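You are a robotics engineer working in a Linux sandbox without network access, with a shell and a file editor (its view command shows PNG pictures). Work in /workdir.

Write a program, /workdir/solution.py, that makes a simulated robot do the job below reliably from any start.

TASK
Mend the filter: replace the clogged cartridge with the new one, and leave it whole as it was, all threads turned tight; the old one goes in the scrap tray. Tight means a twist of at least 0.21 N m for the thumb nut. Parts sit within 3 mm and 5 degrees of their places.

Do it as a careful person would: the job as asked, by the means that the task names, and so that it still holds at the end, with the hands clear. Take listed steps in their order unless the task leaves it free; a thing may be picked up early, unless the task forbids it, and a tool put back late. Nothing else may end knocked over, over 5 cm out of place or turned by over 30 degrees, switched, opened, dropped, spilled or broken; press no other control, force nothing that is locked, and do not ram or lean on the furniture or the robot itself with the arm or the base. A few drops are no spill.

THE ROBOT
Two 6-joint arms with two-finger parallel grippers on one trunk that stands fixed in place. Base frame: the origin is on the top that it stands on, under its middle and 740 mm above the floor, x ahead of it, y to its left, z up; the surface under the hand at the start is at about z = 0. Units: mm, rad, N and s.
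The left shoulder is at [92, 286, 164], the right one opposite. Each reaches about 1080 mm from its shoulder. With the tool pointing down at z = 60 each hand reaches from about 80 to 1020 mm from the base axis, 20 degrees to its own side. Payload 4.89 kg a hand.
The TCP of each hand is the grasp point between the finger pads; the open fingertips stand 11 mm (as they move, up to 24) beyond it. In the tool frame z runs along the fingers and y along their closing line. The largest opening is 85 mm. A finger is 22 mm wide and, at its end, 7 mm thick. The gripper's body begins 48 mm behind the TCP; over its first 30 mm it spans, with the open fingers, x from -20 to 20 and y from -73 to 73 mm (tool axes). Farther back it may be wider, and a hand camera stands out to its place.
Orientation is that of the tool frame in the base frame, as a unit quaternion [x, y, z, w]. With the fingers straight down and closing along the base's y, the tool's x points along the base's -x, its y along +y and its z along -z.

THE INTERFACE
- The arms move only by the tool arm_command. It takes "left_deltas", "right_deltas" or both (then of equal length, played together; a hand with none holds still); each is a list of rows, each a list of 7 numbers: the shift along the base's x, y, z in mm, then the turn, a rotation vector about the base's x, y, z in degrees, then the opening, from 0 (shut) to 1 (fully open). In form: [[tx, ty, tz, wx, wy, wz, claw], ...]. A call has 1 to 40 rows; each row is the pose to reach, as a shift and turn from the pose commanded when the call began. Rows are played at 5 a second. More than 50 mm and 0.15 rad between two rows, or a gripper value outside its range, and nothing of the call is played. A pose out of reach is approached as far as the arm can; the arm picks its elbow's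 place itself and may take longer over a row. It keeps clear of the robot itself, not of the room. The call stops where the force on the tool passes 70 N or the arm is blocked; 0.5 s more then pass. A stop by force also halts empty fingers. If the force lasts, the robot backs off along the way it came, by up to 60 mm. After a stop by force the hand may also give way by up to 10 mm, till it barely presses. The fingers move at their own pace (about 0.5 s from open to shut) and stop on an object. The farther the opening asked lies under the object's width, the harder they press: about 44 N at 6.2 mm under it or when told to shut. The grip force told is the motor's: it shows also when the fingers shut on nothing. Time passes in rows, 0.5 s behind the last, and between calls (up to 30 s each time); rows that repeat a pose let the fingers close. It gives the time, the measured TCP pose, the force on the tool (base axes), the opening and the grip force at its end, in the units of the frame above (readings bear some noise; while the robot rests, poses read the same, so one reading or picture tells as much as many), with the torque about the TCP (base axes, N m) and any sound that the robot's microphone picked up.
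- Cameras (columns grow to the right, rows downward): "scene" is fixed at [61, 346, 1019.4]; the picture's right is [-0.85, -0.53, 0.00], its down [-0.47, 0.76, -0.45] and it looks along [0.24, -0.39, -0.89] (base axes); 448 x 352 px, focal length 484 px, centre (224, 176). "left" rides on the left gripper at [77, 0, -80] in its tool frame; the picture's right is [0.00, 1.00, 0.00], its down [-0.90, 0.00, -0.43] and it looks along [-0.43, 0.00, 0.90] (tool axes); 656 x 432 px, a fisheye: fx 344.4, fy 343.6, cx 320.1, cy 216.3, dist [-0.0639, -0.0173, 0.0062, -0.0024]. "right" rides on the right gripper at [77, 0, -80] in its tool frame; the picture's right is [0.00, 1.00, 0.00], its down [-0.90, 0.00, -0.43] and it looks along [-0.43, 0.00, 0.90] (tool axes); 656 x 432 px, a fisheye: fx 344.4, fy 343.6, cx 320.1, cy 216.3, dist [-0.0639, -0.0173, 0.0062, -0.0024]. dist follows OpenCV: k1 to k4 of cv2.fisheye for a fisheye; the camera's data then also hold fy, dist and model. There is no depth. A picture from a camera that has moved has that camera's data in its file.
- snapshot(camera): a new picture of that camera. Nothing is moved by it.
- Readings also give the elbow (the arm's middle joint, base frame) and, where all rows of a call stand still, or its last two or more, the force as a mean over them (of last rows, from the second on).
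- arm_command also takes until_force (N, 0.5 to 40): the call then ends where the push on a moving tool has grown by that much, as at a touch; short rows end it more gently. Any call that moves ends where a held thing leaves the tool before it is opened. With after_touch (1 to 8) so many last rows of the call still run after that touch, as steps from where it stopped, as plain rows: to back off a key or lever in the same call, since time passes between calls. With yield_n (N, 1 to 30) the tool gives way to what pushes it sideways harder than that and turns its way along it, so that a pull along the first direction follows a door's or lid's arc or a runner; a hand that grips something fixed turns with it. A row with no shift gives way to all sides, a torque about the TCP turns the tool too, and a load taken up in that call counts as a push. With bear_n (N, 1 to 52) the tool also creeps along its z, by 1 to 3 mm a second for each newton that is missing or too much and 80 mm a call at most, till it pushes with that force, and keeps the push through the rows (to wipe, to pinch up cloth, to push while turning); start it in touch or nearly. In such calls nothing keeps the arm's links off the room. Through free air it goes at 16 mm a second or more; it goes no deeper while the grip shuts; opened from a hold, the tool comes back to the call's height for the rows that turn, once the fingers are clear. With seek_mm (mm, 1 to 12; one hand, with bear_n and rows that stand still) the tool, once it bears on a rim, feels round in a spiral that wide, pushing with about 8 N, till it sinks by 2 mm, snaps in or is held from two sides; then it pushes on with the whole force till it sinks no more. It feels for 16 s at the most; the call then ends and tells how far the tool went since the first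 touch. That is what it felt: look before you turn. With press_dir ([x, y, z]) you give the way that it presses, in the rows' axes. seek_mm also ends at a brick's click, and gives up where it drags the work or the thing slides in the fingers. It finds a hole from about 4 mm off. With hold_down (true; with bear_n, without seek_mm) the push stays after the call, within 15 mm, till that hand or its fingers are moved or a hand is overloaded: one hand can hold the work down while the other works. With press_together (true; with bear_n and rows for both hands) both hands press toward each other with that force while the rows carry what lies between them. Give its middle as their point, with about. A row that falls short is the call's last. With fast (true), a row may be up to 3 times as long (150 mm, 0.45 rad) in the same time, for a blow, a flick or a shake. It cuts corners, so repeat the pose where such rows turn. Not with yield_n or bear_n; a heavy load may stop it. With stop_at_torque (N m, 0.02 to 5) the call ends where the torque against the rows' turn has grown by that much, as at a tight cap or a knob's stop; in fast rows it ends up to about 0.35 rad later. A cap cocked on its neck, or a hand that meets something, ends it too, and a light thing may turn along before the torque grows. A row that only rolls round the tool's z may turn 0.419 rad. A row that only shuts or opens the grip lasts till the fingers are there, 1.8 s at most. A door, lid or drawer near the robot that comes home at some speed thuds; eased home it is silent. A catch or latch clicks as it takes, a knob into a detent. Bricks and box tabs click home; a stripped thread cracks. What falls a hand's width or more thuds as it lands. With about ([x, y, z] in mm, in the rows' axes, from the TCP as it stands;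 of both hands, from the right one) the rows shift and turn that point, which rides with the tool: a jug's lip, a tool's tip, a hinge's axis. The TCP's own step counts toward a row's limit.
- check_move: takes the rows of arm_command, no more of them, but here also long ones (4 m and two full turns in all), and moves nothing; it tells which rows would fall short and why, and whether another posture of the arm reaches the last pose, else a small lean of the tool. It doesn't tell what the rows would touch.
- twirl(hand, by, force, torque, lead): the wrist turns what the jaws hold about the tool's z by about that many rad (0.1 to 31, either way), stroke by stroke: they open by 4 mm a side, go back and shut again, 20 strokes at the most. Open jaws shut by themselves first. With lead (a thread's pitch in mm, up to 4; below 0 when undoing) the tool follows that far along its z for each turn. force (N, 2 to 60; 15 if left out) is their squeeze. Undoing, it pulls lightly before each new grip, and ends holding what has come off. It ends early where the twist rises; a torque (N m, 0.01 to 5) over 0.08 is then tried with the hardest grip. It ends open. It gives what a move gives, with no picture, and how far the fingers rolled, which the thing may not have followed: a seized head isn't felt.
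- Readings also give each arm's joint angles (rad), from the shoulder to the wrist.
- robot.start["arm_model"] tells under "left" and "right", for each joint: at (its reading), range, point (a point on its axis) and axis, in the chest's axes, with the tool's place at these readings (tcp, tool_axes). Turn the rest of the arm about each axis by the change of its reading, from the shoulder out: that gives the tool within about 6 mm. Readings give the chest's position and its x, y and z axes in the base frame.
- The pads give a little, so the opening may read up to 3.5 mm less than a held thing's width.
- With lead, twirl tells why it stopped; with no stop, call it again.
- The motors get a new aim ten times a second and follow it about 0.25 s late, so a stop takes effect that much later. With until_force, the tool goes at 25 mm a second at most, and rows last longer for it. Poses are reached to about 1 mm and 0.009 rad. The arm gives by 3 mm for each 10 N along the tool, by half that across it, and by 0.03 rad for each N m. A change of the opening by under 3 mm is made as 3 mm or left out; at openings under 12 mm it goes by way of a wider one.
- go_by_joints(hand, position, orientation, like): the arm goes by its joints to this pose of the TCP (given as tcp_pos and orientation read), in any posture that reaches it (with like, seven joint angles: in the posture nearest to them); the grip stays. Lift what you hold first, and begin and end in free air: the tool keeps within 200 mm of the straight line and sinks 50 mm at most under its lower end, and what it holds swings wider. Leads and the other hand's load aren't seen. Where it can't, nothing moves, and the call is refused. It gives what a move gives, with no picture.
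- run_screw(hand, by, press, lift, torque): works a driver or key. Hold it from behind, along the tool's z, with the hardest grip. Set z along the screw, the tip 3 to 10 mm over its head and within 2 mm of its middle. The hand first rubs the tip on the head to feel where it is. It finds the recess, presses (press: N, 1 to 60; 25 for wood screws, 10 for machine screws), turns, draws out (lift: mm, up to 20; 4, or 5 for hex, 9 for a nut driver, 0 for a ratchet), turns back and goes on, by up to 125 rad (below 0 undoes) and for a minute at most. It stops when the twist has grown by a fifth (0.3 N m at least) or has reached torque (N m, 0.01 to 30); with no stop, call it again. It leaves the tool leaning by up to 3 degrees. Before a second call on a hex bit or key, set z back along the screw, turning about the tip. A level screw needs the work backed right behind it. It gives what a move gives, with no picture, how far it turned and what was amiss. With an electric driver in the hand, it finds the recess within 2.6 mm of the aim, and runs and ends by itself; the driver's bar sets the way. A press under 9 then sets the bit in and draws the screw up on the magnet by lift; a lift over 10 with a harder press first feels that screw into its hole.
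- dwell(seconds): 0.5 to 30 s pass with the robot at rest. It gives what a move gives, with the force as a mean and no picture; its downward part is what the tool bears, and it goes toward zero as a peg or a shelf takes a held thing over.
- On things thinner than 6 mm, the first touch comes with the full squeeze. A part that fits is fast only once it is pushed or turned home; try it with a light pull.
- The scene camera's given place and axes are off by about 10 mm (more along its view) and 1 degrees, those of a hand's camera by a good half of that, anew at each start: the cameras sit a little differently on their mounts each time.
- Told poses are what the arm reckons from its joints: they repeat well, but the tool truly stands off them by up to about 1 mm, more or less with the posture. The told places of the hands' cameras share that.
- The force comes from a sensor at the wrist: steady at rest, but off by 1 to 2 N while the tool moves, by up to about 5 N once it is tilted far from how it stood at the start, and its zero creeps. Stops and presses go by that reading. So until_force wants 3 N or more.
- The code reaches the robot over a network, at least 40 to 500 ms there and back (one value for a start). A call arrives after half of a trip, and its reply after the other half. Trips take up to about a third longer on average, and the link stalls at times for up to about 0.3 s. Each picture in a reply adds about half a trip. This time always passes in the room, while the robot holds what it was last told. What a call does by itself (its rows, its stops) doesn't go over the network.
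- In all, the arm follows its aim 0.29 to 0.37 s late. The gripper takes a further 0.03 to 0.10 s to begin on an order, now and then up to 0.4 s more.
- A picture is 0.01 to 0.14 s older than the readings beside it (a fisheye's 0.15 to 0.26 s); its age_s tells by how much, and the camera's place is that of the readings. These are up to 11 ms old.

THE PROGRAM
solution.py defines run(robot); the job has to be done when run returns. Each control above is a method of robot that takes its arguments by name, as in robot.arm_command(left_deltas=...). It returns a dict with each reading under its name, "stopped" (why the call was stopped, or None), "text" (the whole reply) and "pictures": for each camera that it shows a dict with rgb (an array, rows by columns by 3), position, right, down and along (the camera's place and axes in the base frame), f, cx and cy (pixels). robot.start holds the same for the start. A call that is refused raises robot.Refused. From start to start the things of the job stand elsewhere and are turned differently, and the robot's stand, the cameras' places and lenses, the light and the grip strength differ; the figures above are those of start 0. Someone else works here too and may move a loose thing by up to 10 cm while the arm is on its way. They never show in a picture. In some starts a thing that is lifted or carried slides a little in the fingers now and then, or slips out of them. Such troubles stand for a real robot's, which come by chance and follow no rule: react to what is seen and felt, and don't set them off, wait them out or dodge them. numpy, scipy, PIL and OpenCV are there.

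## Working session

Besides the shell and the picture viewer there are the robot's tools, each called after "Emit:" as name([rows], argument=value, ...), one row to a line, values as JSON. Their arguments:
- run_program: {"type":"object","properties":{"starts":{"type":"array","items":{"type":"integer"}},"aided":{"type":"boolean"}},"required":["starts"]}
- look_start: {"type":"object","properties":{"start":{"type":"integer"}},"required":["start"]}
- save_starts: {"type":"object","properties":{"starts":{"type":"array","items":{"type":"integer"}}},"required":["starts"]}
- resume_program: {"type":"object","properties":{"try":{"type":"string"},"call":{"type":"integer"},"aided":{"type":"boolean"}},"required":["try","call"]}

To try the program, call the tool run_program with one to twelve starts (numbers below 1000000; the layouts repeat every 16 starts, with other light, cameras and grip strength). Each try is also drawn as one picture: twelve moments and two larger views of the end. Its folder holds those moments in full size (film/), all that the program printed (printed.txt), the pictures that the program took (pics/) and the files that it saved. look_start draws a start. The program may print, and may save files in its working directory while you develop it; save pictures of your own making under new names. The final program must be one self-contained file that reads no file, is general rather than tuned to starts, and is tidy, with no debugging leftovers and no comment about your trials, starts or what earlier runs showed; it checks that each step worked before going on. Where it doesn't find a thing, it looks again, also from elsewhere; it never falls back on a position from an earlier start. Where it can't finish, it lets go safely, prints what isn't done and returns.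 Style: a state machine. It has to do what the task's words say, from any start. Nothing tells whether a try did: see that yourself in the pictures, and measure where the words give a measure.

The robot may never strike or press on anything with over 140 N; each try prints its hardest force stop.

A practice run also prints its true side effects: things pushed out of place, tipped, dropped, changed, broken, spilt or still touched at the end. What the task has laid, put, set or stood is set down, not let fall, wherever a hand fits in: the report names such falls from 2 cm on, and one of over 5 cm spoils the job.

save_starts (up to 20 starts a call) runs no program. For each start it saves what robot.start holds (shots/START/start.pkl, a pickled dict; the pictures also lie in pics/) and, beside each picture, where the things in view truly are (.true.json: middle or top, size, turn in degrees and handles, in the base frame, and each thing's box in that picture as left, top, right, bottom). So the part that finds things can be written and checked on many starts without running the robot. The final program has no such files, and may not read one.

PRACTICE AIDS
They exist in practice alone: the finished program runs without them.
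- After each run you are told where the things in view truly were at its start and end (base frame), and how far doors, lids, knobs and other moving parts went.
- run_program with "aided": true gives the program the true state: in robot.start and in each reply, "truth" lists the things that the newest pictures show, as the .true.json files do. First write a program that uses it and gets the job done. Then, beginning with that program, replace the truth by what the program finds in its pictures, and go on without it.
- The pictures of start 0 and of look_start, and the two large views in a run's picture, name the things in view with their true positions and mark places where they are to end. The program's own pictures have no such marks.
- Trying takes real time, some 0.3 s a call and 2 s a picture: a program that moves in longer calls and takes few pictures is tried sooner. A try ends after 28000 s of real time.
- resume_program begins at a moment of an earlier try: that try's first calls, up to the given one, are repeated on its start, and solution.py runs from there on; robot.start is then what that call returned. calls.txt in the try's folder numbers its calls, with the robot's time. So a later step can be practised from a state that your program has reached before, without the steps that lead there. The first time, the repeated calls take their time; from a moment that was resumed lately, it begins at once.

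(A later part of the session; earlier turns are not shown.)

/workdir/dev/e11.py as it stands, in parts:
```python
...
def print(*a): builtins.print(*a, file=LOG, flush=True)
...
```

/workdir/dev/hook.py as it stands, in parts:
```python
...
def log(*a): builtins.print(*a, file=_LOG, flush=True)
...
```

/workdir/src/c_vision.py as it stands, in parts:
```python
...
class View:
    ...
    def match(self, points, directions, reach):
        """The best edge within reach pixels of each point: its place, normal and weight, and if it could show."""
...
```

```bash
cd /workdir && cat > dev/stats.py <<'E'
import re, sys, glob, numpy as np, collections
np.set_printoptions(suppress=True, precision=2, linewidth=200)
D = collections.defaultdict(list)
for pat in sys.argv[1:]:
  for f in sorted(glob.glob(f'/workdir/runs/{pat}*/log.txt')):
    state = None; last = {}
    for l in open(f):
        m = re.match(r'([A-Z_]+) (.*)/(\w+) t=', l)
        if m: state = m.group(1)
        m = re.match(r'\s+fit#(\d+) ([\w ]+?) \[([^\]]*)\] d=\[([^\]]*)\] lean ([\d.]+) q ([\d.]+) tint ([\d.]+)(?: TRUE \[([^\]]*)\] z(-?[\d.]+) tilt (\d+))?', l)
        if m:
            n = m.group(1); k = last[n] = last.get(n, -1) + 1
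            p = np.array(m.group(3).split(), float); d = np.array(m.group(4).split(), float)
            e = p - [*map(float, m.group(8).split(',')), float(m.group(9))] if m.group(8) else np.full(3, np.nan)
            D[state, m.group(2), k, 'hi' if state in ('LOCATE', 'GRIP') and p[2] > 10 else ''].append((*d, *e, float(m.group(5)), float(m.group(6)), float(m.group(7)), f.split('/')[-2] + '#' + n))
for key, r in sorted(D.items()):
    a = np.array([x[:-1] for x in r]); w = r[a[:, 7].argmin()][-1]
    print(f'{key[0][:6]:6} {key[1]:8} {key[2]} {key[3]:2} n={len(a):3} |d|max', abs(a[:, :3]).max(0).round(1), 'lean', np.percentile(a[:, 6], [50, 100]).round(1), 'q', np.percentile(a[:, 7], [0, 10, 50]), 'tint', a[:, 8].min(), w)
E
python3 dev/stats.py 014; grep -h "bare" runs/014*/log.txt | sort | uniq -c
```

```text
CARRY  bell     0    n=  6 |d|max [1.1 1.4 1.7] lean [0.1 0.4] q [0.51 0.53 0.56] tint 0.73 014_start11#272
CARRY  bell     1    n=  6 |d|max [1.1 1.4 1.7] lean [0. 0.] q [0.5  0.53 0.56] tint 0.73 014_start11#272
CARRY  cap      0    n=  6 |d|max [1.1 2.  1. ] lean [0.3 0.6] q [0.46 0.46 0.48] tint 0.42 014_start0#165
CARRY  cap      1    n=  6 |d|max [1.1 2.  1.1] lean [0. 0.] q [0.46 0.46 0.48] tint 0.42 014_start0#165
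CARRY  clogged  0    n=  3 |d|max [1.5 1.6 1.2] lean [2.1 2.5] q [0.62 0.63 0.67] tint 0.29 014_start5#195
CARRY  clogged  1    n=  3 |d|max [1.8 1.5 1. ] lean [0. 0.] q [0.54 0.54 0.56] tint 0.25 014_start5#195
CARRY  new cart 0    n=  3 |d|max [0.5 0.4 1.4] lean [1.5 1.6] q [0.68 0.69 0.72] tint 0.96 014_start5#216
CARRY  new cart 1    n=  3 |d|max [0.5 0.4 0.3] lean [0. 0.] q [0.57 0.58 0.63] tint 0.97 014_start5#216
CARRY  nut      0    n= 12 |d|max [1.2 1.1 0.7] lean [0.  0.4] q [0.5  0.54 0.6 ] tint 0.87 014_start5#321
CARRY  nut      1    n= 12 |d|max [1.3 1.2 0.7] lean [0. 0.] q [0.49 0.55 0.59] tint 0.87 014_start5#321
CARRY  screen   0    n=  6 |d|max [1.5 0.9 1.4] lean [0.1 0.5] q [0.52 0.53 0.61] tint 0.52 014_start5#148
CARRY  screen   1    n=  6 |d|max [0.8 1.  1.3] lean [0. 0.] q [0.49 0.5  0.6 ] tint 0.52 014_start5#148
CARRY  tray     2    n=  3 |d|max [ 2.1 10.   0. ] lean [0. 0.] q [0.61 0.63 0.69] tint 0.93 014_start5#195
CARRY  yoke     0    n=  6 |d|max [0.7 0.9 1. ] lean [0.2 0.5] q [0.72 0.75 0.81] tint 0.43 014_start5#108
CARRY  yoke     1    n=  6 |d|max [0.7 0.9 0.7] lean [0. 0.] q [0.71 0.71 0.78] tint 0.43 014_start5#108
GRIP   bell     0    n=  3 |d|max [0.2 0.5 0. ] lean [0. 0.] q [0.43 0.43 0.45] tint 0.74 014_start5#276
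GRIP   bell     0 hi n=  3 |d|max [0.2 0.3 0. ] lean [0. 0.] q [0.4  0.4  0.42] tint 0.66 014_start11#120
GRIP   cap      0    n=  3 |d|max [0.2 0.5 0. ] lean [0. 0.] q [0.54 0.55 0.57] tint 0.78 014_start5#235
GRIP   cap      0 hi n=  3 |d|max [0.4 0.2 0. ] lean [0. 0.] q [0.48 0.48 0.5 ] tint 0.89 014_start11#161
GRIP   clogged  0 hi n=  3 |d|max [0.4 0.4 0. ] lean [0. 0.] q [0.38 0.4  0.46] tint 0.46 014_start5#190
GRIP   new cart 0    n=  3 |d|max [0.4 0.3 0. ] lean [0. 0.] q [0.54 0.55 0.57] tint 0.98 014_start0#202
GRIP   nut      0    n=  6 |d|max [0.3 0.4 0. ] lean [0. 0.] q [0.54 0.56 0.63] tint 0.81 014_start11#354
GRIP   nut      0 hi n=  6 |d|max [0.6 0.3 0. ] lean [0. 0.] q [0.46 0.47 0.51] tint 0.86 014_start5#24
GRIP   screen   0    n=  3 |d|max [0.5 0.2 0. ] lean [0. 0.] q [0.48 0.48 0.5 ] tint 0.9 014_start11#246
GRIP   screen   0 hi n=  3 |d|max [0.2 0.3 0. ] lean [0. 0.] q [0.5  0.5  0.51] tint 0.71 014_start5#143
GRIP   yoke     0    n=  4 |d|max [0.3 0.6 0. ] lean [0. 0.] q [0.02 0.23 0.76] tint 0.0 014_start0#286
GRIP   yoke     0 hi n=  3 |d|max [0.1 0.4 0. ] lean [0. 0.] q [0.69 0.7  0.72] tint 0.89 014_start5#103
INSPEC None     0    n=  3 |d|max [0.9 0.5 0. ] lean [0. 0.] q [0.56 0.56 0.57] tint 0.82 014_start5#582
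LOCATE bell     0    n=  6 |d|max [0.8 2.4 0. ] lean [0. 0.] q [0.6  0.6  0.62] tint 0.68 014_start11#132
LOCATE bell     0 hi n=  6 |d|max [0.6 1.2 0. ] lean [0. 0.] q [0.57 0.57 0.59] tint 0.6 014_start11#117
LOCATE bell     1    n=  6 |d|max [0.3 0.2 0.3] lean [0.1 0.2] q [0.61 0.61 0.62] tint 0.68 014_start11#132
LOCATE bell     1 hi n=  6 |d|max [0.4 0.5 1.1] lean [0.3 0.4] q [0.61 0.61 0.62] tint 0.6 014_start11#117
LOCATE cap      0    n=  6 |d|max [1.7 2.8 0. ] lean [0. 0.] q [0.65 0.65 0.66] tint 0.92 014_start11#223
LOCATE cap      0 hi n=  6 |d|max [0.6 0.6 0. ] lean [0. 0.] q [0.59 0.59 0.6 ] tint 0.86 014_start11#239
LOCATE cap      1    n=  6 |d|max [0.1 0.1 0.2] lean [0.6 1.1] q [0.66 0.66 0.67] tint 0.92 014_start11#177
LOCATE cap      1 hi n=  6 |d|max [0.5 0.4 1.4] lean [1.4 1.7] q [0.62 0.62 0.66] tint 0.86 014_start11#239
LOCATE clogged  0    n=  6 |d|max [0.9 2.8 0. ] lean [0. 0.] q [0.63 0.63 0.65] tint 0.75 014_start11#748
LOCATE clogged  0 hi n=  3 |d|max [1.2 0.5 0. ] lean [0. 0.] q [0.48 0.49 0.51] tint 0.72 014_start11#182
LOCATE clogged  1    n=  6 |d|max [0.6 1.1 0.7] lean [0.8 1. ] q [0.7  0.7  0.72] tint 0.75 014_start11#198
LOCATE clogged  1 hi n=  3 |d|max [0.7 0.5 0.3] lean [0.7 0.7] q [0.52 0.52 0.53] tint 0.72 014_start11#182
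LOCATE new cart 0    n=  3 |d|max [0.5 0.6 0. ] lean [0. 0.] q [0.71 0.71 0.72] tint 0.98 014_start5#208
LOCATE new cart 0 hi n=  3 |d|max [1.2 0.8 0. ] lean [0. 0.] q [0.71 0.71 0.72] tint 0.98 014_start11#218
LOCATE new cart 1    n=  3 |d|max [0.5 0.3 0.2] lean [0.3 0.5] q [0.72 0.73 0.75] tint 0.98 014_start5#208
LOCATE new cart 1 hi n=  3 |d|max [0.4 0.3 0.5] lean [0.5 0.6] q [0.73 0.73 0.75] tint 0.98 014_start11#218
LOCATE nut      0    n= 12 |d|max [0.6 1.3 0. ] lean [0. 0.] q [0.51 0.54 0.67] tint 0.9 014_start11#351
LOCATE nut      0 hi n= 25 |d|max [0.7 0.5 0. ] lean [0. 0.] q [0.44 0.46 0.49] tint 0.91 014_start5#22
LOCATE nut      1    n= 12 |d|max [0.4 0.2 0.5] lean [0.6 1. ] q [0.52 0.55 0.68] tint 0.9 014_start11#351
LOCATE nut      1 hi n= 25 |d|max [0.7 0.4 1.7] lean [0.4 0.6] q [0.44 0.47 0.5 ] tint 0.91 014_start5#22
LOCATE screen   0    n=  6 |d|max [1.  1.5 0. ] lean [0. 0.] q [0.54 0.55 0.57] tint 0.9 014_start11#244
LOCATE screen   0 hi n=  6 |d|max [0.9 1.4 0. ] lean [0. 0.] q [0.6  0.6  0.64] tint 0.92 014_start5#268
LOCATE screen   1    n=  6 |d|max [0.6 0.7 0.7] lean [0.4 0.5] q [0.54 0.55 0.58] tint 0.9 014_start11#244
LOCATE screen   1 hi n=  6 |d|max [0.5 1.4 1. ] lean [0.4 0.7] q [0.59 0.6  0.68] tint 0.92 014_start5#141
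LOCATE yoke     0    n=  8 |d|max [0.7 0.9 0. ] lean [0. 0.] q [0.03 0.62 0.88] tint 0.0 014_start0#289
LOCATE yoke     0 hi n=  6 |d|max [1.2 0.5 0. ] lean [0. 0.] q [0.81 0.81 0.84] tint 0.95 014_start5#309
LOCATE yoke     1    n=  8 |d|max [0.1 0.1 0.7] lean [0.3 0.5] q [0.03 0.62 0.89] tint 0.0 014_start0#289
LOCATE yoke     1 hi n=  6 |d|max [0.  0.2 1.5] lean [1.  1.2] q [0.82 0.83 0.87] tint 0.95 014_start5#309
PUT_DO bell     0    n=  6 |d|max [0.6 0.5 1.3] lean [0.2 0.4] q [0.45 0.48 0.53] tint 0.77 014_start11#275
PUT_DO bell     1    n=  6 |d|max [0.7 0.8 1.5] lean [0. 0.] q [0.44 0.45 0.5 ] tint 0.77 014_start5#284
PUT_DO cap      0    n=  7 |d|max [0.4 0.4 0.6] lean [0.3 0.9] q [0.46 0.47 0.51] tint 0.55 014_start5#177
PUT_DO cap      1    n=  7 |d|max [0.4 0.4 0.6] lean [0. 0.] q [0.45 0.47 0.49] tint 0.55 014_start5#177
PUT_DO clogged  0    n=  3 |d|max [0.6 0.5 1.7] lean [1.7 1.9] q [0.61 0.61 0.61] tint 0.26 014_start0#189
PUT_DO clogged  1    n=  3 |d|max [0.3 0.4 1.6] lean [0. 0.] q [0.52 0.53 0.55] tint 0.24 014_start0#189
PUT_DO new cart 0    n=  4 |d|max [0.5 0.3 1.5] lean [1.5 1.9] q [0.58 0.6  0.64] tint 0.97 014_start5#222
PUT_DO new cart 1    n=  4 |d|max [0.8 0.5 0.8] lean [0. 0.] q [0.55 0.56 0.59] tint 0.97 014_start5#222
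PUT_DO nut      0    n= 15 |d|max [0.7 0.8 1. ] lean [0.1 0.2] q [0.48 0.49 0.53] tint 0.79 014_start11#318
PUT_DO nut      1    n= 15 |d|max [0.7 0.8 1.1] lean [0. 0.] q [0.48 0.49 0.55] tint 0.79 014_start11#318
PUT_DO screen   0    n=  6 |d|max [0.9 1.1 0.8] lean [0.3 0.8] q [0.46 0.49 0.55] tint 0.31 014_start11#148
PUT_DO screen   1    n=  6 |d|max [0.6 0.7 1.1] lean [0. 0.] q [0.47 0.5  0.55] tint 0.31 014_start11#148
PUT_DO yoke     0    n=  6 |d|max [0.6 0.6 0.7] lean [0.2 0.3] q [0.72 0.72 0.78] tint 0.41 014_start5#304
PUT_DO yoke     1    n=  6 |d|max [0.6 0.6 0.6] lean [0. 0.] q [0.71 0.71 0.76] tint 0.41 014_start5#304
      6    bare 0.04
     18    bare 1.00
```

```bash
cd /workdir && grep -n -E "^(PUT_DOWN|LOCATE|GRIP|CARRY)|stopped|since the first|filter|check" runs/014_start11/log.txt | sed -e 's/stopped in row.*changed by as much.*/TOUCH/' | cut -c1-170 | sed -n 1,110p
```

```text
3:   filter [309.7  94.6   0. ] -0.09 0.7 [ 1.7 -0.5 -1.   0.2  0.5  0.3]
8:LOCATE left thumb nut/TABLE t=24.4 call=19 aim=[311.8  87.6 270. ] yaw=101 pitch=0 place=[309.8 156.6 185. ]
11:GRIP left thumb nut/TABLE t=35.5 call=22 aim=[309.8 156.6 280.5] yaw=45 pitch=0 place=[309.8 156.3 185. ]
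35:CARRY left thumb nut/TABLE t=114.7 call=45 aim=[309.8 156.6 219.4] yaw=140 pitch=0 place=[309.8 156.6 185. ]
40:PUT_DOWN left thumb nut/TABLE t=122.0 call=49 aim=[156.   80.  239.5] yaw=-30 pitch=0 place=[309.8 156.6 185. ]
41:   call 51 t 132.9 tcp [155.6, 80.3, 25.7] open 27.2 F [0.2, -0.8, 1.4] Mz 0.01 TOUCH
44:LOCATE left thumb nut/TABLE t=134.5 call=53 aim=[156.   80.   25.7] yaw=-30 pitch=0 place=[156.  80.   0.]
48:LOCATE right thumb nut/TABLE t=139.4 call=57 aim=[156.   80.  238.4] yaw=-30 pitch=0 place=[309.6  32.6 185. ]
51:GRIP right thumb nut/TABLE t=142.4 call=60 aim=[309.6  32.6 280.5] yaw=45 pitch=0 place=[309.9  32.1 185. ]
75:CARRY right thumb nut/TABLE t=221.6 call=83 aim=[309.6  32.6 219.4] yaw=125 pitch=0 place=[309.6  32.6 185. ]
80:PUT_DOWN right thumb nut/TABLE t=228.5 call=87 aim=[184.   -4.  239.5] yaw=-30 pitch=0 place=[309.6  32.6 185. ]
81:   call 89 t 239.2 tcp [184.2, -3.5, 26.3] open 27.6 F [0.0, -0.2, 1.0] Mz 0.01 TOUCH
84:LOCATE right thumb nut/TABLE t=240.9 call=91 aim=[184.1  -4.   26.3] yaw=-30 pitch=0 place=[184.  -4.   0.]
88:LOCATE yoke/TABLE t=245.5 call=95 aim=[184.1  -4.  238.4] yaw=-30 pitch=0 place=[309.7  94.6 173. ]
91:GRIP yoke/TABLE t=248.3 call=98 aim=[309.7  94.6 268. ] yaw=-90 pitch=0 place=[310.   94.6 173. ]
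93:CARRY yoke/TABLE t=254.9 call=102 aim=[310.   94.6 198. ] yaw=-90 pitch=0 place=[310.   94.6 173. ]
98:PUT_DOWN yoke/TABLE t=259.3 call=106 aim=[384. 244. 239.] yaw=-30 pitch=0 place=[310.   94.6 173. ]
99:   call 108 t 270.0 tcp [384.4, 243.8, 26.1] open 23.9 F [0.0, 0.0, 0.5] Mz 0.0 TOUCH
102:LOCATE yoke/TABLE t=271.7 call=110 aim=[384.  244.   26.1] yaw=-30 pitch=0 place=[384. 244.   0.]
106:LOCATE bell/TABLE t=276.3 call=114 aim=[384.  244.  238.4] yaw=-30 pitch=0 place=[309.7  94.6  24. ]
109:GRIP bell/TABLE t=279.7 call=117 aim=[309.7  94.6 248. ] yaw=60 pitch=0 place=[309.5  94.5  24. ]
111:CARRY bell/TABLE t=286.4 call=121 aim=[309.5  94.5 178. ] yaw=60 pitch=0 place=[309.5  94.5  24. ]
116:PUT_DOWN bell/TABLE t=292.8 call=125 aim=[ 168. -112.  367.] yaw=-30 pitch=0 place=[309.5  94.5  24. ]
117:   call 127 t 303.5 tcp [168.7, -112.3, 154.2] open 31.5 F [0.5, -0.1, -1.6] Mz 0.01 TOUCH
120:LOCATE bell/TABLE t=305.2 call=129 aim=[ 168.  -112.   154.2] yaw=-30 pitch=0 place=[ 168. -112.    0.]
124:LOCATE screen/TABLE t=308.9 call=133 aim=[ 168.  -112.   238.4] yaw=-30 pitch=0 place=[309.7  94.6  24. ]
127:GRIP screen/TABLE t=313.6 call=137 aim=[309.7  94.6 228. ] yaw=60 pitch=0 place=[310.   94.9  24. ]
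129:CARRY screen/TABLE t=320.2 call=141 aim=[310.   94.9 158. ] yaw=60 pitch=0 place=[310.   94.9  24. ]
134:PUT_DOWN screen/TABLE t=326.5 call=145 aim=[420. 340. 348.] yaw=-30 pitch=0 place=[310.   94.9  24. ]
135:   call 147 t 337.2 tcp [421.5, 339.6, 133.9] open 17.7 F [0.4, 0.1, 1.2] Mz 0.02 TOUCH
138:LOCATE screen/TABLE t=338.9 call=149 aim=[420.3 339.8 133.9] yaw=-30 pitch=0 place=[420. 340.   0.]
142:LOCATE end cap/TABLE t=343.8 call=154 aim=[420.  340.  238.4] yaw=-30 pitch=0 place=[309.7  94.6 104. ]
145:GRIP end cap/TABLE t=349.6 call=158 aim=[309.7  94.6 206. ] yaw=60 pitch=0 place=[309.7  94.7 104. ]
147:CARRY end cap/TABLE t=356.2 call=162 aim=[309.7  94.7 136. ] yaw=60 pitch=0 place=[309.7  94.7 104. ]
148:   check: left hand would fall short: row 6, 7, 8 (row 6: the arm would meet the other arm; short by 4.0 mm and 0.0 rad; another posture of the arm reaches the last p
149:   check: left hand would fall short: row 7, 8 (row 7: the arm would meet the other arm; short by 48.0 mm and 0.0 rad; another posture of the arm reaches the last pos
150:   check: left hand would fall short: row 5, 6, 7, 8 (row 5: the arm would meet the other arm; short by 28.0 mm and 0.122 rad; no clear posture reaches the last pose 
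155:PUT_DOWN end cap/TABLE t=363.1 call=169 aim=[ 288. -272.  245.] yaw=-60 pitch=0 place=[309.7  94.7 104. ]
156:   call 171 t 373.9 tcp [288.7, -272.6, 32.6] open 22.0 F [0.1, 0.2, 1.0] Mz 0.01 TOUCH
159:LOCATE end cap/TABLE t=375.5 call=173 aim=[ 288.1 -272.1   32.6] yaw=-60 pitch=0 place=[ 288. -272.    0.]
163:LOCATE clogged cartridge/TRAY t=381.3 call=178 aim=[ 288.  -272.   238.4] yaw=-60 pitch=0 place=[309.7  94.6  24. ]
166:GRIP clogged cartridge/TRAY t=388.6 call=182 aim=[309.7  94.6 172. ] yaw=45 pitch=0 place=[310.1  94.1  24. ]
168:CARRY clogged cartridge/TRAY t=395.2 call=186 aim=[310.1  94.1 102. ] yaw=45 pitch=0 place=[310.1  94.1  24. ]
173:PUT_DOWN clogged cartridge/TRAY t=400.5 call=190 aim=[ 329.4 -115.2  292. ] yaw=45 pitch=0 place=[310.1  94.1  24. ]
174:   call 192 t 411.1 tcp [329.1, -116.7, 81.4] open 50.0 F [-0.3, -0.2, 1.6] Mz 0.01 TOUCH
177:LOCATE clogged cartridge/TRAY t=412.8 call=194 aim=[ 328.3 -115.5   81.4] yaw=45 pitch=0 place=[ 329.5 -114.3    4. ]
182:LOCATE new cartridge/SEAT t=418.2 call=199 aim=[ 329.5 -114.3  238.4] yaw=45 pitch=0 place=[206.  248.7   0. ]
185:GRIP new cartridge/SEAT t=425.7 call=203 aim=[206.  248.7 148. ] yaw=45 pitch=0 place=[206.5 249.2   0. ]
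187:CARRY new cartridge/SEAT t=432.3 call=207 aim=[206.5 249.2  78. ] yaw=45 pitch=0 place=[206.5 249.2   0. ]
191:PUT_DOWN new cartridge/SEAT t=437.4 call=211 aim=[309.7  94.6 292. ] yaw=45 pitch=0 place=[206.5 249.2   0. ]
192:   call 213 t 447.3 tcp [310.6, 93.6, 102.4] open 51.7 F [-0.1, 0.0, 1.5] Mz 0.01 TOUCH
195:LOCATE new cartridge/SEAT t=449.0 call=215 aim=[309.7  94.6 102.4] yaw=45 pitch=0 place=[309.7  94.6  24. ]
199:LOCATE end cap/SEAT t=453.0 call=219 aim=[309.7  94.6 238.4] yaw=45 pitch=0 place=[ 288.9 -273.     0. ]
202:GRIP end cap/SEAT t=463.1 call=223 aim=[ 288.9 -273.   102. ] yaw=-60 pitch=0 place=[ 288.7 -273.1    0. ]
204:CARRY end cap/SEAT t=469.7 call=227 aim=[ 288.7 -273.1   32. ] yaw=-60 pitch=0 place=[ 288.7 -273.1    0. ]
208:PUT_DOWN end cap/SEAT t=476.9 call=231 aim=[309.7  94.6 245. ] yaw=60 pitch=0 place=[ 288.7 -273.1    0. ]
209:   call 233 t 483.4 tcp [311.3, 95.3, 136.3] open 22.0 F [-0.3, 0.0, 1.1] Mz 0.0 TOUCH
212:LOCATE end cap/SEAT t=485.1 call=235 aim=[310.7  96.2 136.3] yaw=60 pitch=0 place=[309.7  94.6 104. ]
216:LOCATE screen/SEAT t=490.0 call=240 aim=[309.7  94.6 238.4] yaw=60 pitch=0 place=[420.4 339.9   0. ]
219:GRIP screen/SEAT t=495.7 call=244 aim=[420.4 339.9 204. ] yaw=-30 pitch=0 place=[420.4 340.    0. ]
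221:CARRY screen/SEAT t=501.2 call=247 aim=[420.4 339.9 134. ] yaw=-30 pitch=0 place=[420.4 340.    0. ]
225:PUT_DOWN screen/SEAT t=507.7 call=251 aim=[309.7  94.6 348. ] yaw=60 pitch=0 place=[420.4 340.    0. ]
226:   call 253 t 517.5 tcp [311.4, 93.6, 158.4] open 17.7 F [-0.1, -0.3, 0.9] Mz 0.01 TOUCH
229:LOCATE screen/SEAT t=519.1 call=255 aim=[310.   95.  158.4] yaw=60 pitch=0 place=[309.7  94.6  24. ]
233:LOCATE bell/SEAT t=523.9 call=260 aim=[309.7  94.6 238.4] yaw=60 pitch=0 place=[ 168.8 -112.6    0. ]
236:GRIP bell/SEAT t=528.8 call=264 aim=[ 168.8 -112.6  224. ] yaw=-30 pitch=0 place=[ 168.7 -112.9    0. ]
238:CARRY bell/SEAT t=535.6 call=268 aim=[ 168.7 -112.9  154. ] yaw=-30 pitch=0 place=[ 168.7 -112.9    0. ]
242:PUT_DOWN bell/SEAT t=542.1 call=272 aim=[309.7  94.6 367. ] yaw=60 pitch=0 place=[ 168.7 -112.9    0. ]
243:   call 274 t 551.8 tcp [311.1, 94.7, 178.1] open 31.5 F [0.2, 0.3, -1.0] Mz 0.0 TOUCH
246:LOCATE bell/SEAT t=553.5 call=276 aim=[310.3  95.6 178.1] yaw=60 pitch=0 place=[309.7  94.6  24. ]
250:LOCATE yoke/SEAT t=556.6 call=280 aim=[309.7  94.6 247.8] yaw=60 pitch=0 place=[384.1 244.    0. ]
253:GRIP yoke/SEAT t=567.0 call=284 aim=[384.1 244.   95. ] yaw=-30 pitch=0 place=[384.1 243.9   0. ]
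255:CARRY yoke/SEAT t=573.6 call=288 aim=[384.1 243.9  25. ] yaw=-30 pitch=0 place=[384.1 243.9   0. ]
259:PUT_DOWN yoke/SEAT t=579.3 call=292 aim=[309.7  94.6 239. ] yaw=-90 pitch=0 place=[384.1 243.9   0. ]
260:   call 294 t 583.1 tcp [310.8, 93.5, 198.0] open 23.9 F [-0.2, -0.6, 1.2] Mz 0.01 TOUCH
263:LOCATE yoke/SEAT t=584.7 call=296 aim=[309.7  94.4 198. ] yaw=-90 pitch=0 place=[309.7  94.6 173. ]
267:LOCATE right thumb nut/SEAT t=587.8 call=300 aim=[309.7  94.6 268.1] yaw=-90 pitch=0 place=[184.1  -3.7   0. ]
270:GRIP right thumb nut/SEAT t=597.4 call=304 aim=[184.1  -3.7  95.5] yaw=-30 pitch=0 place=[183.7  -3.5   0. ]
272:CARRY right thumb nut/SEAT t=604.0 call=308 aim=[183.7  -3.5  25.5] yaw=-30 pitch=0 place=[183.7  -3.5   0. ]
276:PUT_DOWN right thumb nut/SEAT t=610.1 call=312 aim=[309.6  32.6 239.5] yaw=45 pitch=0 place=[183.7  -3.5   0. ]
277:   call 314 t 612.8 tcp [310.8, 32.4, 222.6] open 27.6 F [0.7, 1.2, 0.8] Mz 0.01 TOUCH
280:   call 316 t 615.7 tcp [310.6, 33.5, 216.1] open 27.6 F [-0.1, 0.7, 1.5] Mz 0.03 the left tool went since the first touch: [-0.3, 0.9, -6.3] | stopped in row 3 (left
281:   call 317 t 616.8 tcp [310.6, 33.5, 216.1] open 27.6 F [0.1, 0.5, 1.2] Mz 0.03 TOUCH
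284:LOCATE right thumb nut/SEAT t=618.5 call=319 aim=[310.6  33.5 216.1] yaw=45 pitch=0 place=[309.6  32.6 191.5]
309:   call 345 t 714.3 tcp [309.8, 33.0, 211.0] open 27.9 F [0.8, 0.2, 0.3] Mz -0.12 stopped in row 20 (left hand): the torque grew by the amount asked; the commanded po
312:LOCATE left thumb nut/SEAT t=717.3 call=347 aim=[309.8  33.  238.4] yaw=-59 pitch=-0 place=[155.7  80.    0. ]
315:GRIP left thumb nut/SEAT t=725.9 call=351 aim=[155.7  80.   95.5] yaw=-30 pitch=0 place=[155.9  79.9   0. ]
317:CARRY left thumb nut/SEAT t=732.6 call=355 aim=[155.9  79.9  25.5] yaw=-30 pitch=0 place=[155.9  79.9   0. ]
321:PUT_DOWN left thumb nut/SEAT t=738.7 call=359 aim=[309.8 156.6 239.5] yaw=45 pitch=0 place=[155.9  79.9   0. ]
322:   call 361 t 741.7 tcp [310.2, 156.8, 216.4] open 27.2 F [-0.4, 0.8, 0.7] Mz 0.0 TOUCH
325:LOCATE left thumb nut/SEAT t=743.6 call=363 aim=[309.8 156.6 216.4] yaw=45 pitch=0 place=[309.8 156.6 191.5]
350:   call 388 t 839.1 tcp [310.1, 156.4, 210.6] open 27.2 F [-0.5, 0.3, 0.6] Mz -0.12 stopped in row 21 (left hand): the torque grew by the amount asked; the commanded 
353:LOCATE right thumb nut/TIGHT t=842.1 call=390 aim=[310.1 156.4 238.4] yaw=-48 pitch=0 place=[309.6  32.6 185. ]
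446:   call 482 t 943.3 tcp [309.7, 32.8, 210.4] open 27.6 F [0.5, 0.2, -0.1] Mz -0.45 stopped in row 2 (left hand): the torque grew by the amount asked; the commanded po
448:LOCATE right thumb nut/TIGHT t=944.6 call=483 aim=[309.7  32.8 210.4] yaw=123 pitch=0 place=[309.6  32.6 185. ]
461:LOCATE left thumb nut/TIGHT t=964.1 call=496 aim=[309.6  32.6 238.4] yaw=48 pitch=0 place=[309.8 156.6 185. ]
551:   call 585 t 1063.6 tcp [310.1, 156.5, 210.5] open 27.2 F [-0.2, 0.0, 0.4] Mz -0.37 stopped in row 2 (left hand): the torque grew by the amount asked; the commanded 
553:LOCATE left thumb nut/TIGHT t=1064.9 call=586 aim=[310.1 156.5 210.5] yaw=137 pitch=-0 place=[309.8 156.6 185. ]
652:   call 685 t 1174.3 tcp [309.9, 156.8, 210.7] open 27.6 F [-0.2, 0.4, 0.6] Mz -0.49 stopped in row 2 (left hand): the torque grew by the amount asked; the commanded 
654:LOCATE left thumb nut/TIGHT t=1175.8 call=686 aim=[309.9 156.8 210.7] yaw=139 pitch=0 place=[309.8 156.6 185. ]
699:LOCATE right thumb nut/TIGHT t=1228.5 call=731 aim=[309.8 156.6 238.4] yaw=35 pitch=0 place=[309.4  32.9 185. ]
713:LOCATE clogged cartridge/TRAY t=1245.6 call=744 aim=[309.6  32.6 238.4] yaw=48 pitch=0 place=[ 329.8 -116.1    4. ]
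```

```bash
cd /workdir && wc -l src/*.py dev/hook.py && cat dev/build.sh && cat src/a_geometry.py src/b_things.py src/c_vision.py
```

```text
  109 src/a_geometry.py
   43 src/b_things.py
  249 src/c_vision.py
   45 src/d_table.py
  137 src/e_hand.py
  139 src/f_plan.py
  478 src/g_job.py
   70 dev/hook.py
 1270 total
#!/bin/bash
cd /workdir
if [ "$1" = final ]; then cat src/[a-z]_*.py > solution.py; else cat src/[a-z]_*.py dev/hook.py $2 > solution.py; fi
python3 -c "import ast;ast.parse(open('solution.py').read())" && wc -l solution.py
"""Mend the water filter: strip it, scrap the clogged cartridge, and rebuild it round the new one.

The left hand does the work and looks through its own camera. Lengths are in mm, angles in
degrees, and the place of a thing is the middle of its foot in the base frame.
"""
from dataclasses import dataclass, replace
from enum import Enum, auto

import cv2
import numpy as np
from scipy.spatial.transform import Rotation

UP = np.array([0.0, 0.0, 1.0])


# ---------------------------------------------------------------------------- geometry

def unit(v):
    return v / np.maximum(np.linalg.norm(v, axis=-1, keepdims=True), 1e-9)


def spin(x=0.0, y=0.0, z=0.0):
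    return Rotation.from_rotvec([x, y, z], degrees=True).as_matrix()


def heading(axes):
    """The turn about the vertical, read off the y axis."""
    return float(np.degrees(np.arctan2(-axes[0, 1], axes[1, 1])))


def lean(axes):
    return float(np.degrees(np.arccos(min(axes[2, 2], 1.0))))


def wrap(angle, period=360.0):
    return (angle + period / 2) % period - period / 2


def apart(a, b):
    """Level distance."""
    return np.linalg.norm(np.asarray(a)[..., :2] - np.asarray(b)[..., :2], axis=-1)


def lattice(*spans, step):
    """Points that fill a rectangle or a box, its faces included."""
    ticks = [np.linspace(a, b, int(np.ceil(abs(b - a) / step)) + 1) for a, b in spans]
    return np.stack(np.meshgrid(*ticks, indexing="ij"), -1).reshape(-1, len(spans))


def circle(radius, z, count, y=0.0):
    a = np.linspace(0, 2 * np.pi, count, endpoint=False)
    return np.column_stack([radius * np.cos(a), y + radius * np.sin(a), np.full(count, float(z))])


class Shape:
    """A solid in its own frame.

    drums: (y, radius, bottom, top); boxes: (half x, half y, bottom, top);
    rings: (y, radius, z), the rims of holes and chamfers.
    """

    def __init__(self, drums=(), boxes=(), rings=()):
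        self.drums, self.boxes, self.rings = drums, boxes, rings
        pieces = [lattice((-a, a), (-b, b), (low, high), step=4) for a, b, low, high in boxes]
        for y, radius, low, high in drums:
            pieces += [circle(r, z, int(1.6 * r) + 1, y) for r in np.arange(radius, 0, -4)
                       for z in np.linspace(low, high, 2 if r < radius else int((high - low) / 4) + 2)]
        self.cloud = np.vstack(pieces)
        self.height = self.cloud[:, 2].max()

    def holds(self, points):
        x, y, z = np.moveaxis(points, -1, 0)
        inside = np.zeros(x.shape, bool)
        for c, radius, low, high in self.drums:
            inside |= (np.hypot(x, y - c) < radius - 0.1) & (z > low + 0.1) & (z < high - 0.1)
        for a, b, low, high in self.boxes:
            inside |= (abs(x) < a - 0.1) & (abs(y) < b - 0.1) & (z > low + 0.1) & (z < high - 0.1)
        return inside

    def edges(self, eye, step=2.0):
        """Points on the edges and outlines that show from eye, with their directions."""
        rings, lines = list(self.rings), []
        for y, radius, low, high in self.drums:
            rings += [(y, radius, low), (y, radius, high)]
            away = np.hypot(eye[0], eye[1] - y)
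            if away > radius:
                for side in (-1, 1):
                    a = np.arctan2(eye[1] - y, eye[0]) + side * np.arccos(radius / away)
                    at = radius * np.cos(a), y + radius * np.sin(a)
                    lines.append(((*at, low), (*at, high), 2 * step))
        for a, b, low, high in self.boxes:
            for z in (low, high):
                corners = [(a, b, z), (-a, b, z), (-a, -b, z), (a, -b, z)]
                lines += [(corners[k - 1], corners[k], step) for k in range(4)]
        points, directions = [], []
        for y, radius, z in rings:
            points.append(circle(radius, z, max(16, int(2 * np.pi * radius / step)), y))
            directions.append(unit(np.cross(UP, points[-1] - [0, y, z])))
        for start, end, spacing in lines:
            run = np.subtract(end, start)
            count = max(1, int(np.linalg.norm(run) / spacing))
            points.append(start + np.outer((np.arange(count) + 0.5) / count, run))
            directions.append(np.tile(unit(run), (count, 1)))
        points, directions = np.vstack(points), np.vstack(directions)
        rays = points[:, None] + unit(eye - points)[:, None] * np.geomspace(0.5, 220, 48)[:, None]
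        shown = ~self.holds(rays).any(1)
        return points[shown], directions[shown]


# ---------------------------------------------------------------------------- the things

@dataclass(frozen=True, eq=False)
class Kind:
    """What a thing looks like and how it is held."""
    shape: Shape
    tint: tuple             # log red/green and log blue/green against the table's wood
    spread: tuple           # how far the tint may stray
    spots: np.ndarray       # points that show the tint from above
    round: bool = True
    width: float = 0.0      # between the pads
    grip: float = 0.0       # the TCP's height over the foot
    gap: float = 0.0        # the opening to come down with


STUD_Y = 62.0
STUD_TOP = 199.0
YOKE_SPOTS = lattice((-7, 7), (-42, 42), (12, 12), step=14)
GREY = (-0.175, 0.34), (0.07, 0.10)
CARTRIDGE = Shape(drums=[(0, 26, 0, 80)], rings=[(0, 6.9, 80)])

NUT = Kind(Shape(drums=[(0, 13.1, 0, 13)], rings=[(0, 2.8, 13)]),
           (0.04, -0.40), (0.08, 0.13), circle(8, 13, 10), width=27.5, grip=25.5, gap=46)
YOKE = Kind(Shape(boxes=[(12, 76, 0, 12)], rings=[(STUD_Y, 3.5, 12), (-STUD_Y, 3.5, 12)]),
            (0.08, -0.74), (0.10, 0.22), YOKE_SPOTS, round=False, width=24, grip=25, gap=46)
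BELL = Kind(Shape(drums=[(0, 38.8, 1, 126.5), (0, 15.6, 128, 147.7)]),
            (-0.45, 0.73), (0.20, 0.20), circle(28, 128, 12), width=32, grip=154, gap=56)
SCREEN = Kind(Shape(drums=[(0, 30.9, 0, 105), (0, 8.4, 107, 122)]),
              *GREY, circle(22, 107, 12), width=18, grip=134, gap=44)
CAP = Kind(Shape(drums=[(0, 24, 1, 5.2), (0, 10.7, 5.2, 20.1)]),
           (0.82, 0.24), (0.25, 0.15), circle(17, 5, 12), width=22, grip=32, gap=46)
NEW = Kind(CARTRIDGE, *GREY, circle(17, 80, 12), width=51, grip=78, gap=74)
CLOGGED = Kind(CARTRIDGE, (0.14, -0.10), (0.06, 0.09), circle(17, 80, 12), width=51, grip=78, gap=74)
TRAY = Kind(Shape(boxes=[(63, 53, 3, 30)]),
            *GREY, lattice((-45, 45), (-36, 36), (15, 15), step=24), round=False)
FILTER = Kind(Shape(drums=[(STUD_Y, 13.5, 185, 197.1), (-STUD_Y, 13.5, 185, 197.1), (0, 39, 28, 149.8)],
                    boxes=[(12, 75.8, 173, 185), (54.8, 79.6, 0, 5)],
                    rings=[(STUD_Y, 2.95, 197.1), (-STUD_Y, 2.95, 197.1)]),
              YOKE.tint, YOKE.spread, YOKE_SPOTS + 173 * UP, round=False)
FRAME = Shape(drums=[(STUD_Y, 7, 0, STUD_TOP), (-STUD_Y, 7, 0, STUD_TOP), (0, 6, 0, 113), (0, 46, 0, 32)],
              boxes=[(55, 80, 0, 6), (85, 40, 0, 24)])


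# ---------------------------------------------------------------------------- seeing

def sample(image, pixels):
    flat = pixels.reshape(-1, 2).astype(np.float32)
    table = np.resize(flat, (len(flat) // 4096 + 1, 4096, 2) if len(flat) > 4096 else (1, max(len(flat), 1), 2))
    values = cv2.remap(image, table, None, cv2.INTER_LINEAR, borderMode=cv2.BORDER_CONSTANT)
    return values.reshape(-1, *image.shape[2:])[:len(flat)].reshape(*pixels.shape[:-1], *image.shape[2:])


def fingertip(opening):
    """How far the fingertips stand beyond the TCP."""
    return float(np.interp(opening, [20, 28, 40, 52, 70, 85], [24.4, 24.0, 22.9, 20.9, 16.5, 11.4]))


def told_axes(picture):
    return Rotation.from_matrix(np.column_stack([picture[k] for k in ("right", "down", "along")])).as_matrix()


class Camera:
    """What is learnt about the hand camera: the error of its mount and the wood's tint in its light."""

    def __init__(self, picture, tcp, axes):
        self.to_tcp = (tcp - picture["position"]) @ told_axes(picture)
        self.to_tool = told_axes(picture).T @ axes
        self.mount = np.zeros(6)
        self.woods = []


class View:
    """One fisheye picture, with the hand's pose when it was taken."""

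    def __init__(self, camera, picture, tcp, opening):
        self.camera, self.picture, self.told = camera, picture, told_axes(picture)
        self.tcp, self.axes = tcp, self.told @ camera.to_tool
        rgb = picture["rgb"].astype(np.float32) / 255
        self.lab = cv2.GaussianBlur(cv2.cvtColor(rgb, cv2.COLOR_RGB2Lab), (0, 0), 0.8)
        self.open = np.zeros(rgb.shape[:2], np.float32)
        cv2.circle(self.open, (int(picture["cx"]), int(picture["cy"])), 322, 1.0, -1)
        self.open[:3] = self.open[-3:] = 0
        half, tip = opening / 2, fingertip(opening)
        finger = [(half, tip + 1), (half + 10, tip + 1), (half + 16, tip - 42), (half, tip - 42)]
        linkage = [(half - 2, tip - 40), (half + 24, tip - 36), (73, -66), (60, -90), (5, -90)]
        for side in (-1, 1):
            for outline, depth in ((finger, 12), (linkage, 20)):
                corners = [(x, side * y, z) for y, z in outline for x in (-depth, depth)]
                self.paint(self.open, self.tcp + np.array(corners) @ self.axes.T, 0.0)

        light = np.log(cv2.GaussianBlur(rgb, (0, 0), 1.2) + 0.02)
        tint = light[..., [0, 2]] - light[..., [1]]
        self.lit = light.mean(-1) > -2.4
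        warm = (self.open > 0) & self.lit & (tint[..., 0] > tint[..., 1] + 0.25)
        if warm.any():
            camera.woods.append(np.median(tint[warm], axis=0))
        self.tint = tint - np.median(camera.woods or [np.zeros(2)], axis=0).astype(np.float32)

    def eye(self, mount=None):
        mount = self.camera.mount if mount is None else mount
        return self.tcp + self.told @ (mount[:3] - self.camera.to_tcp)

    def project(self, points, mount=None):
        mount, lens = self.camera.mount if mount is None else mount, self.picture
        q = (points - self.eye(mount)) @ (self.told @ spin(*mount[3:]))
        r = np.maximum(np.hypot(q[..., 0], q[..., 1]), 1e-6)
        angle = np.minimum(np.arctan2(r, q[..., 2]), 1.4)
        scale = angle * np.polyval([*lens["dist"][::-1], 1.0], angle ** 2) / r
        return np.stack([lens["cx"] + lens["f"] * q[..., 0] * scale,
                         lens["cy"] + lens["fy"] * q[..., 1] * scale], -1)

    def paint(self, image, points, value, rim=0):
        """Fill the outline of a convex set of points."""
        hull = cv2.convexHull(np.round(self.project(points)).astype(np.int32))
        cv2.fillConvexPoly(image, hull, value)
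        if rim:
            cv2.polylines(image, [hull], True, value, 2 * rim)

    def likeness(self, tint, spread):
        stray = (((self.tint - np.float32(tint)) / np.float32(spread)) ** 2).sum(-1)
        return np.exp(-0.5 * stray) * self.lit * self.open

    def shows(self, point):
        return sample(self.open, self.project(point[None]))[0] > 0.99

    def wood(self):
        return cv2.medianBlur((self.likeness((0, 0), (0.05, 0.09)) > 0.25).astype(np.uint8), 7)

    def bare(self, points):
        """The share of the points in sight that show bare wood."""
        pixels = self.project(points)
        shown = sample(self.open, pixels) > 0.99
        return (sample(self.wood(), pixels)[shown].sum() + 1) / (shown.sum() + 1)

    def tinted(self, kind, spots):
        """How well the spots (last but one axis) show the kind's tint, from 0 to 1."""
        pixels = self.project(spots)
        shown = np.maximum(sample(self.open, pixels).sum(-1), 0.6 * spots.shape[-2])
        return sample(self.likeness(kind.tint, kind.spread), pixels).sum(-1) / shown

    def stands_out(self, kind, place, axes):
        """Whether the kind's tint ends at the thing's outline."""
        halo = np.zeros_like(self.open)
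        points = place + kind.shape.cloud @ axes.T
        self.paint(halo, points, 1.0, rim=12)
        self.paint(halo, points, 0.0, rim=4)
        return (halo * self.likeness(kind.tint, kind.spread)).sum() < 0.45 * (halo * self.open).sum()

    def outlined(self, points, directions):
        """How well the picture's edges run along the given ones (last but one axis), up to 1."""
        gx, gy = (cv2.Sobel(self.lab, cv2.CV_32F, *order, scale=0.125) for order in ((1, 0), (0, 1)))
        xx, yy, xy = (cv2.GaussianBlur((a * b).sum(-1), (0, 0), 1.5) for a, b in ((gx, gx), (gy, gy), (gx, gy)))
        grain = np.dstack([yy - xx, -2 * xy]) * (self.open / (xx + yy + 2.0))[..., None]
        pixels = self.project(points)
        tx, ty = np.moveaxis(unit(self.project(points + directions) - pixels), -1, 0)
        return (sample(grain, pixels) * np.stack([tx * tx - ty * ty, 2 * tx * ty], -1)).sum(-1).mean(-1)

    def match(self, points, directions, reach):
        """The best edge within reach pixels of each point: its place, normal and weight, and if it could show."""
        pixels = self.project(points)
        along = unit(self.project(points + 0.5 * directions) - pixels)
        normal = along[:, ::-1] * [1, -1]
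        steps = np.arange(-reach - 1.5, reach + 1.6, 0.5)
        across = pixels[:, None] + steps[:, None] * normal[:, None]
        profile = sum(sample(self.lab, across + k * along[:, None]) for k in (-1.5, 0, 1.5)) / 3
        slope = np.linalg.norm(profile[:, 2:] - profile[:, :-2], axis=2)
        slope *= sample(self.open, across[:, 1:-1]) > 0.99
        before, middle, after, steps = slope[:, :-2], slope[:, 1:-1], slope[:, 2:], steps[2:-2]
        peak = (middle > before) & (middle >= after) & (before > 0) & (after > 0)
        merit = peak * middle / (middle + 4) * np.exp(-0.5 * (steps / reach) ** 2)
        best = np.arange(len(merit)), merit.argmax(1)
        a, b, c = before[best], middle[best], after[best]
        offset = steps[best[1]] + 0.25 * np.clip((a - c) / np.minimum(a - 2 * b + c, -1e-6), -1, 1)
        shown = sample(self.open, pixels) > 0.99
        return pixels + offset[:, None] * normal, normal, shown * peak[best] * b * b / (b * b + 6), shown


@dataclass
class Sighting:
    place: np.ndarray
    axes: np.ndarray
    quality: float          # the share of the outline that is met by an edge
    tinted: float
    mount: np.ndarray

    @property
    def sure(self):
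        return self.quality > 0.36 and self.tinted > 0.5


def fit(views, kind, place, axes, slack, mount_slack=(0,) * 6, reaches=(8, 6, 4, 3, 2, 2)):
    """Fit a thing's edges to the pictures.

    slack: how far it may shift along and turn about its own axes; mount_slack: the same for the camera.
    """
    sigma = np.array([*slack, *mount_slack], float)
    free = np.flatnonzero(sigma)
    prior = 4 / sigma[free] ** 2
    change = np.zeros(12)

    def pose(c):
        return place + axes @ c[:3], axes @ spin(*c[3:6]), views[0].camera.mount + c[6:]

    def misses(c):
        p, r, mount = pose(c)
        return np.concatenate([((view.project(p + points @ r.T, mount) - pixels) * normal).sum(1)
                               for view, points, pixels, normal, *_ in matches])

    camera, told = views[0].camera, views[0].camera.mount
    for reach in reaches:
        p, r, camera.mount = pose(change)
        matches = []
        for view in views:
            points, directions = kind.shape.edges((view.eye() - p) @ r)
            matches.append((view, points, *view.match(p + points @ r.T, directions @ r.T, reach), directions))
        camera.mount = told
        weight, shown, directions = (np.concatenate([m[k] for m in matches]) for k in (4, 5, 6))
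        miss = misses(change)
        slopes = np.column_stack([(misses(change + 0.05 * np.eye(12)[k]) - miss) / 0.05 for k in free])
        step = np.zeros(len(free))
        for _ in range(4):
            trust = weight / (1 + (3 * (miss + slopes @ step) / reach) ** 2) ** 2
            step = -np.linalg.solve(slopes.T @ (trust[:, None] * slopes) + np.diag(prior),
                                    slopes.T @ (trust * miss) + prior * change[free])
        change[free] += step
    p, r, mount = pose(change)
    ways = np.column_stack([directions[:, 0] ** 2, 1 - directions[:, 0] ** 2])
    met = (weight * np.exp(-0.5 * misses(change) ** 2)) @ ways / np.maximum(shown @ ways, 0.4 * ways.sum(0))
    quality = float(np.sqrt(met.prod()))
    return Sighting(p, r, quality, max(view.tinted(kind, p + kind.spots @ r.T) for view in views), mount)


def measure(view, kind, place, turn):
    """A thing's pose from close by; upright and at the given height, unless the picture says otherwise."""
    roll = 0 if kind.round else 3
    flat = fit([view], kind, place, spin(z=turn), (6, 6, 0, 0, 0, roll))
    free = fit([view], kind, flat.place, flat.axes, (3, 3, 4, 3, 3, roll), reaches=(4, 3, 2, 2))
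    seen = flat if abs(free.place[2] - place[2]) < 2 and lean(free.axes) < 4 else free
    return seen if seen.sure else None


def guesses(view, kind, centre, radius, count=4):
    """The likeliest upright poses of a thing within radius of centre and at its height, best first."""
    step = 2.0 if kind.round else 3.0
    places = centre + lattice((-radius, radius), (-radius, radius), (0, 0), step=step)
    core = kind.spots if kind.round else circle(5, kind.spots[0, 2], 4)
    places = places[view.tinted(kind, places[:, None] + core[::1 + len(core) // 6]) > 0.3]
    points, directions = kind.shape.edges(1e4 * UP, step=4.0)
    top = points[:, 2] > kind.spots[0, 2] - 8
    points, directions = (edge[top][::1 + top.sum() // 90] for edge in (points, directions))
    turns = np.array([spin(z=a) for a in ([0] if kind.round else range(0, 180, 4))])
    spots = np.einsum("tij,sj->tsi", turns, kind.spots)
    tinted = np.array([view.tinted(kind, places[:, None] + s) for s in spots])
    t, k = np.unravel_index(np.argsort(-tinted, axis=None)[:12000], tinted.shape)
    score = tinted[t, k] * view.outlined(places[k, None] + np.einsum("nij,sj->nsi", turns[t], points),
                                         np.einsum("nij,sj->nsi", turns[t], directions))
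    found = []
    while len(found) < count and score.size and score.max() > 0.05:
        best = score.argmax()
        found.append((places[k[best]], turns[t[best]]))
        score[apart(places[k], places[k[best]]) < 15] = 0
    return found


def search(view, kind, centre, radius):
    """Sure sightings of an upright thing within radius of centre, best first."""
    slack = (10, 10, 0, 0, 0, 0 if kind.round else 5)
    seen = [fit([view], kind, *guess, slack, reaches=(5, 3, 2, 2)) for guess in guesses(view, kind, centre, radius)]
    return sorted((s for s in seen if s.sure and view.stands_out(kind, s.place, s.axes)), key=lambda s: -s.quality)


def spot_filter(view, centre, radius):
    """Where the whole filter seems to stand in one picture; its height takes up the mount's error."""
    seen = [fit([view], FILTER, *guess, (15, 15, 15, 1, 1, 5), reaches=(12, 10, 8, 6, 4, 3, 2))
            for guess in guesses(view, FILTER, centre, radius, count=2)]
    return max((s for s in seen if s.sure and s.quality > 0.5), key=lambda s: s.quality, default=None)


def gauge_filter(far, near, rough):
    """The filter's pose and the camera's mount, from pictures taken from all four sides."""
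    seen = [spot_filter(view, rough.place * [1, 1, 0], 45) for view in near]
    if not all(seen):
        return None
    yokes = np.array([s.place + s.axes @ (185 * UP) for s in seen])
    centre = yokes.mean(0) * [1, 1, 0]
    errors = [(yoke - centre - 185 * UP) @ view.told for yoke, view in zip(yokes, near)]
    near[0].camera.mount = near[0].camera.mount - np.append(np.mean(errors, axis=0), [0, 0, 0])
    whole = fit(far + near, FILTER, centre, spin(z=wrap(heading(seen[0].axes), 180)), (3, 3, 0, 0, 0, 3),
                (4, 4, 4, 1, 1, 1), reaches=(8, 6, 4, 3, 3, 2, 2))
    return whole if whole.quality > 0.55 else None
```

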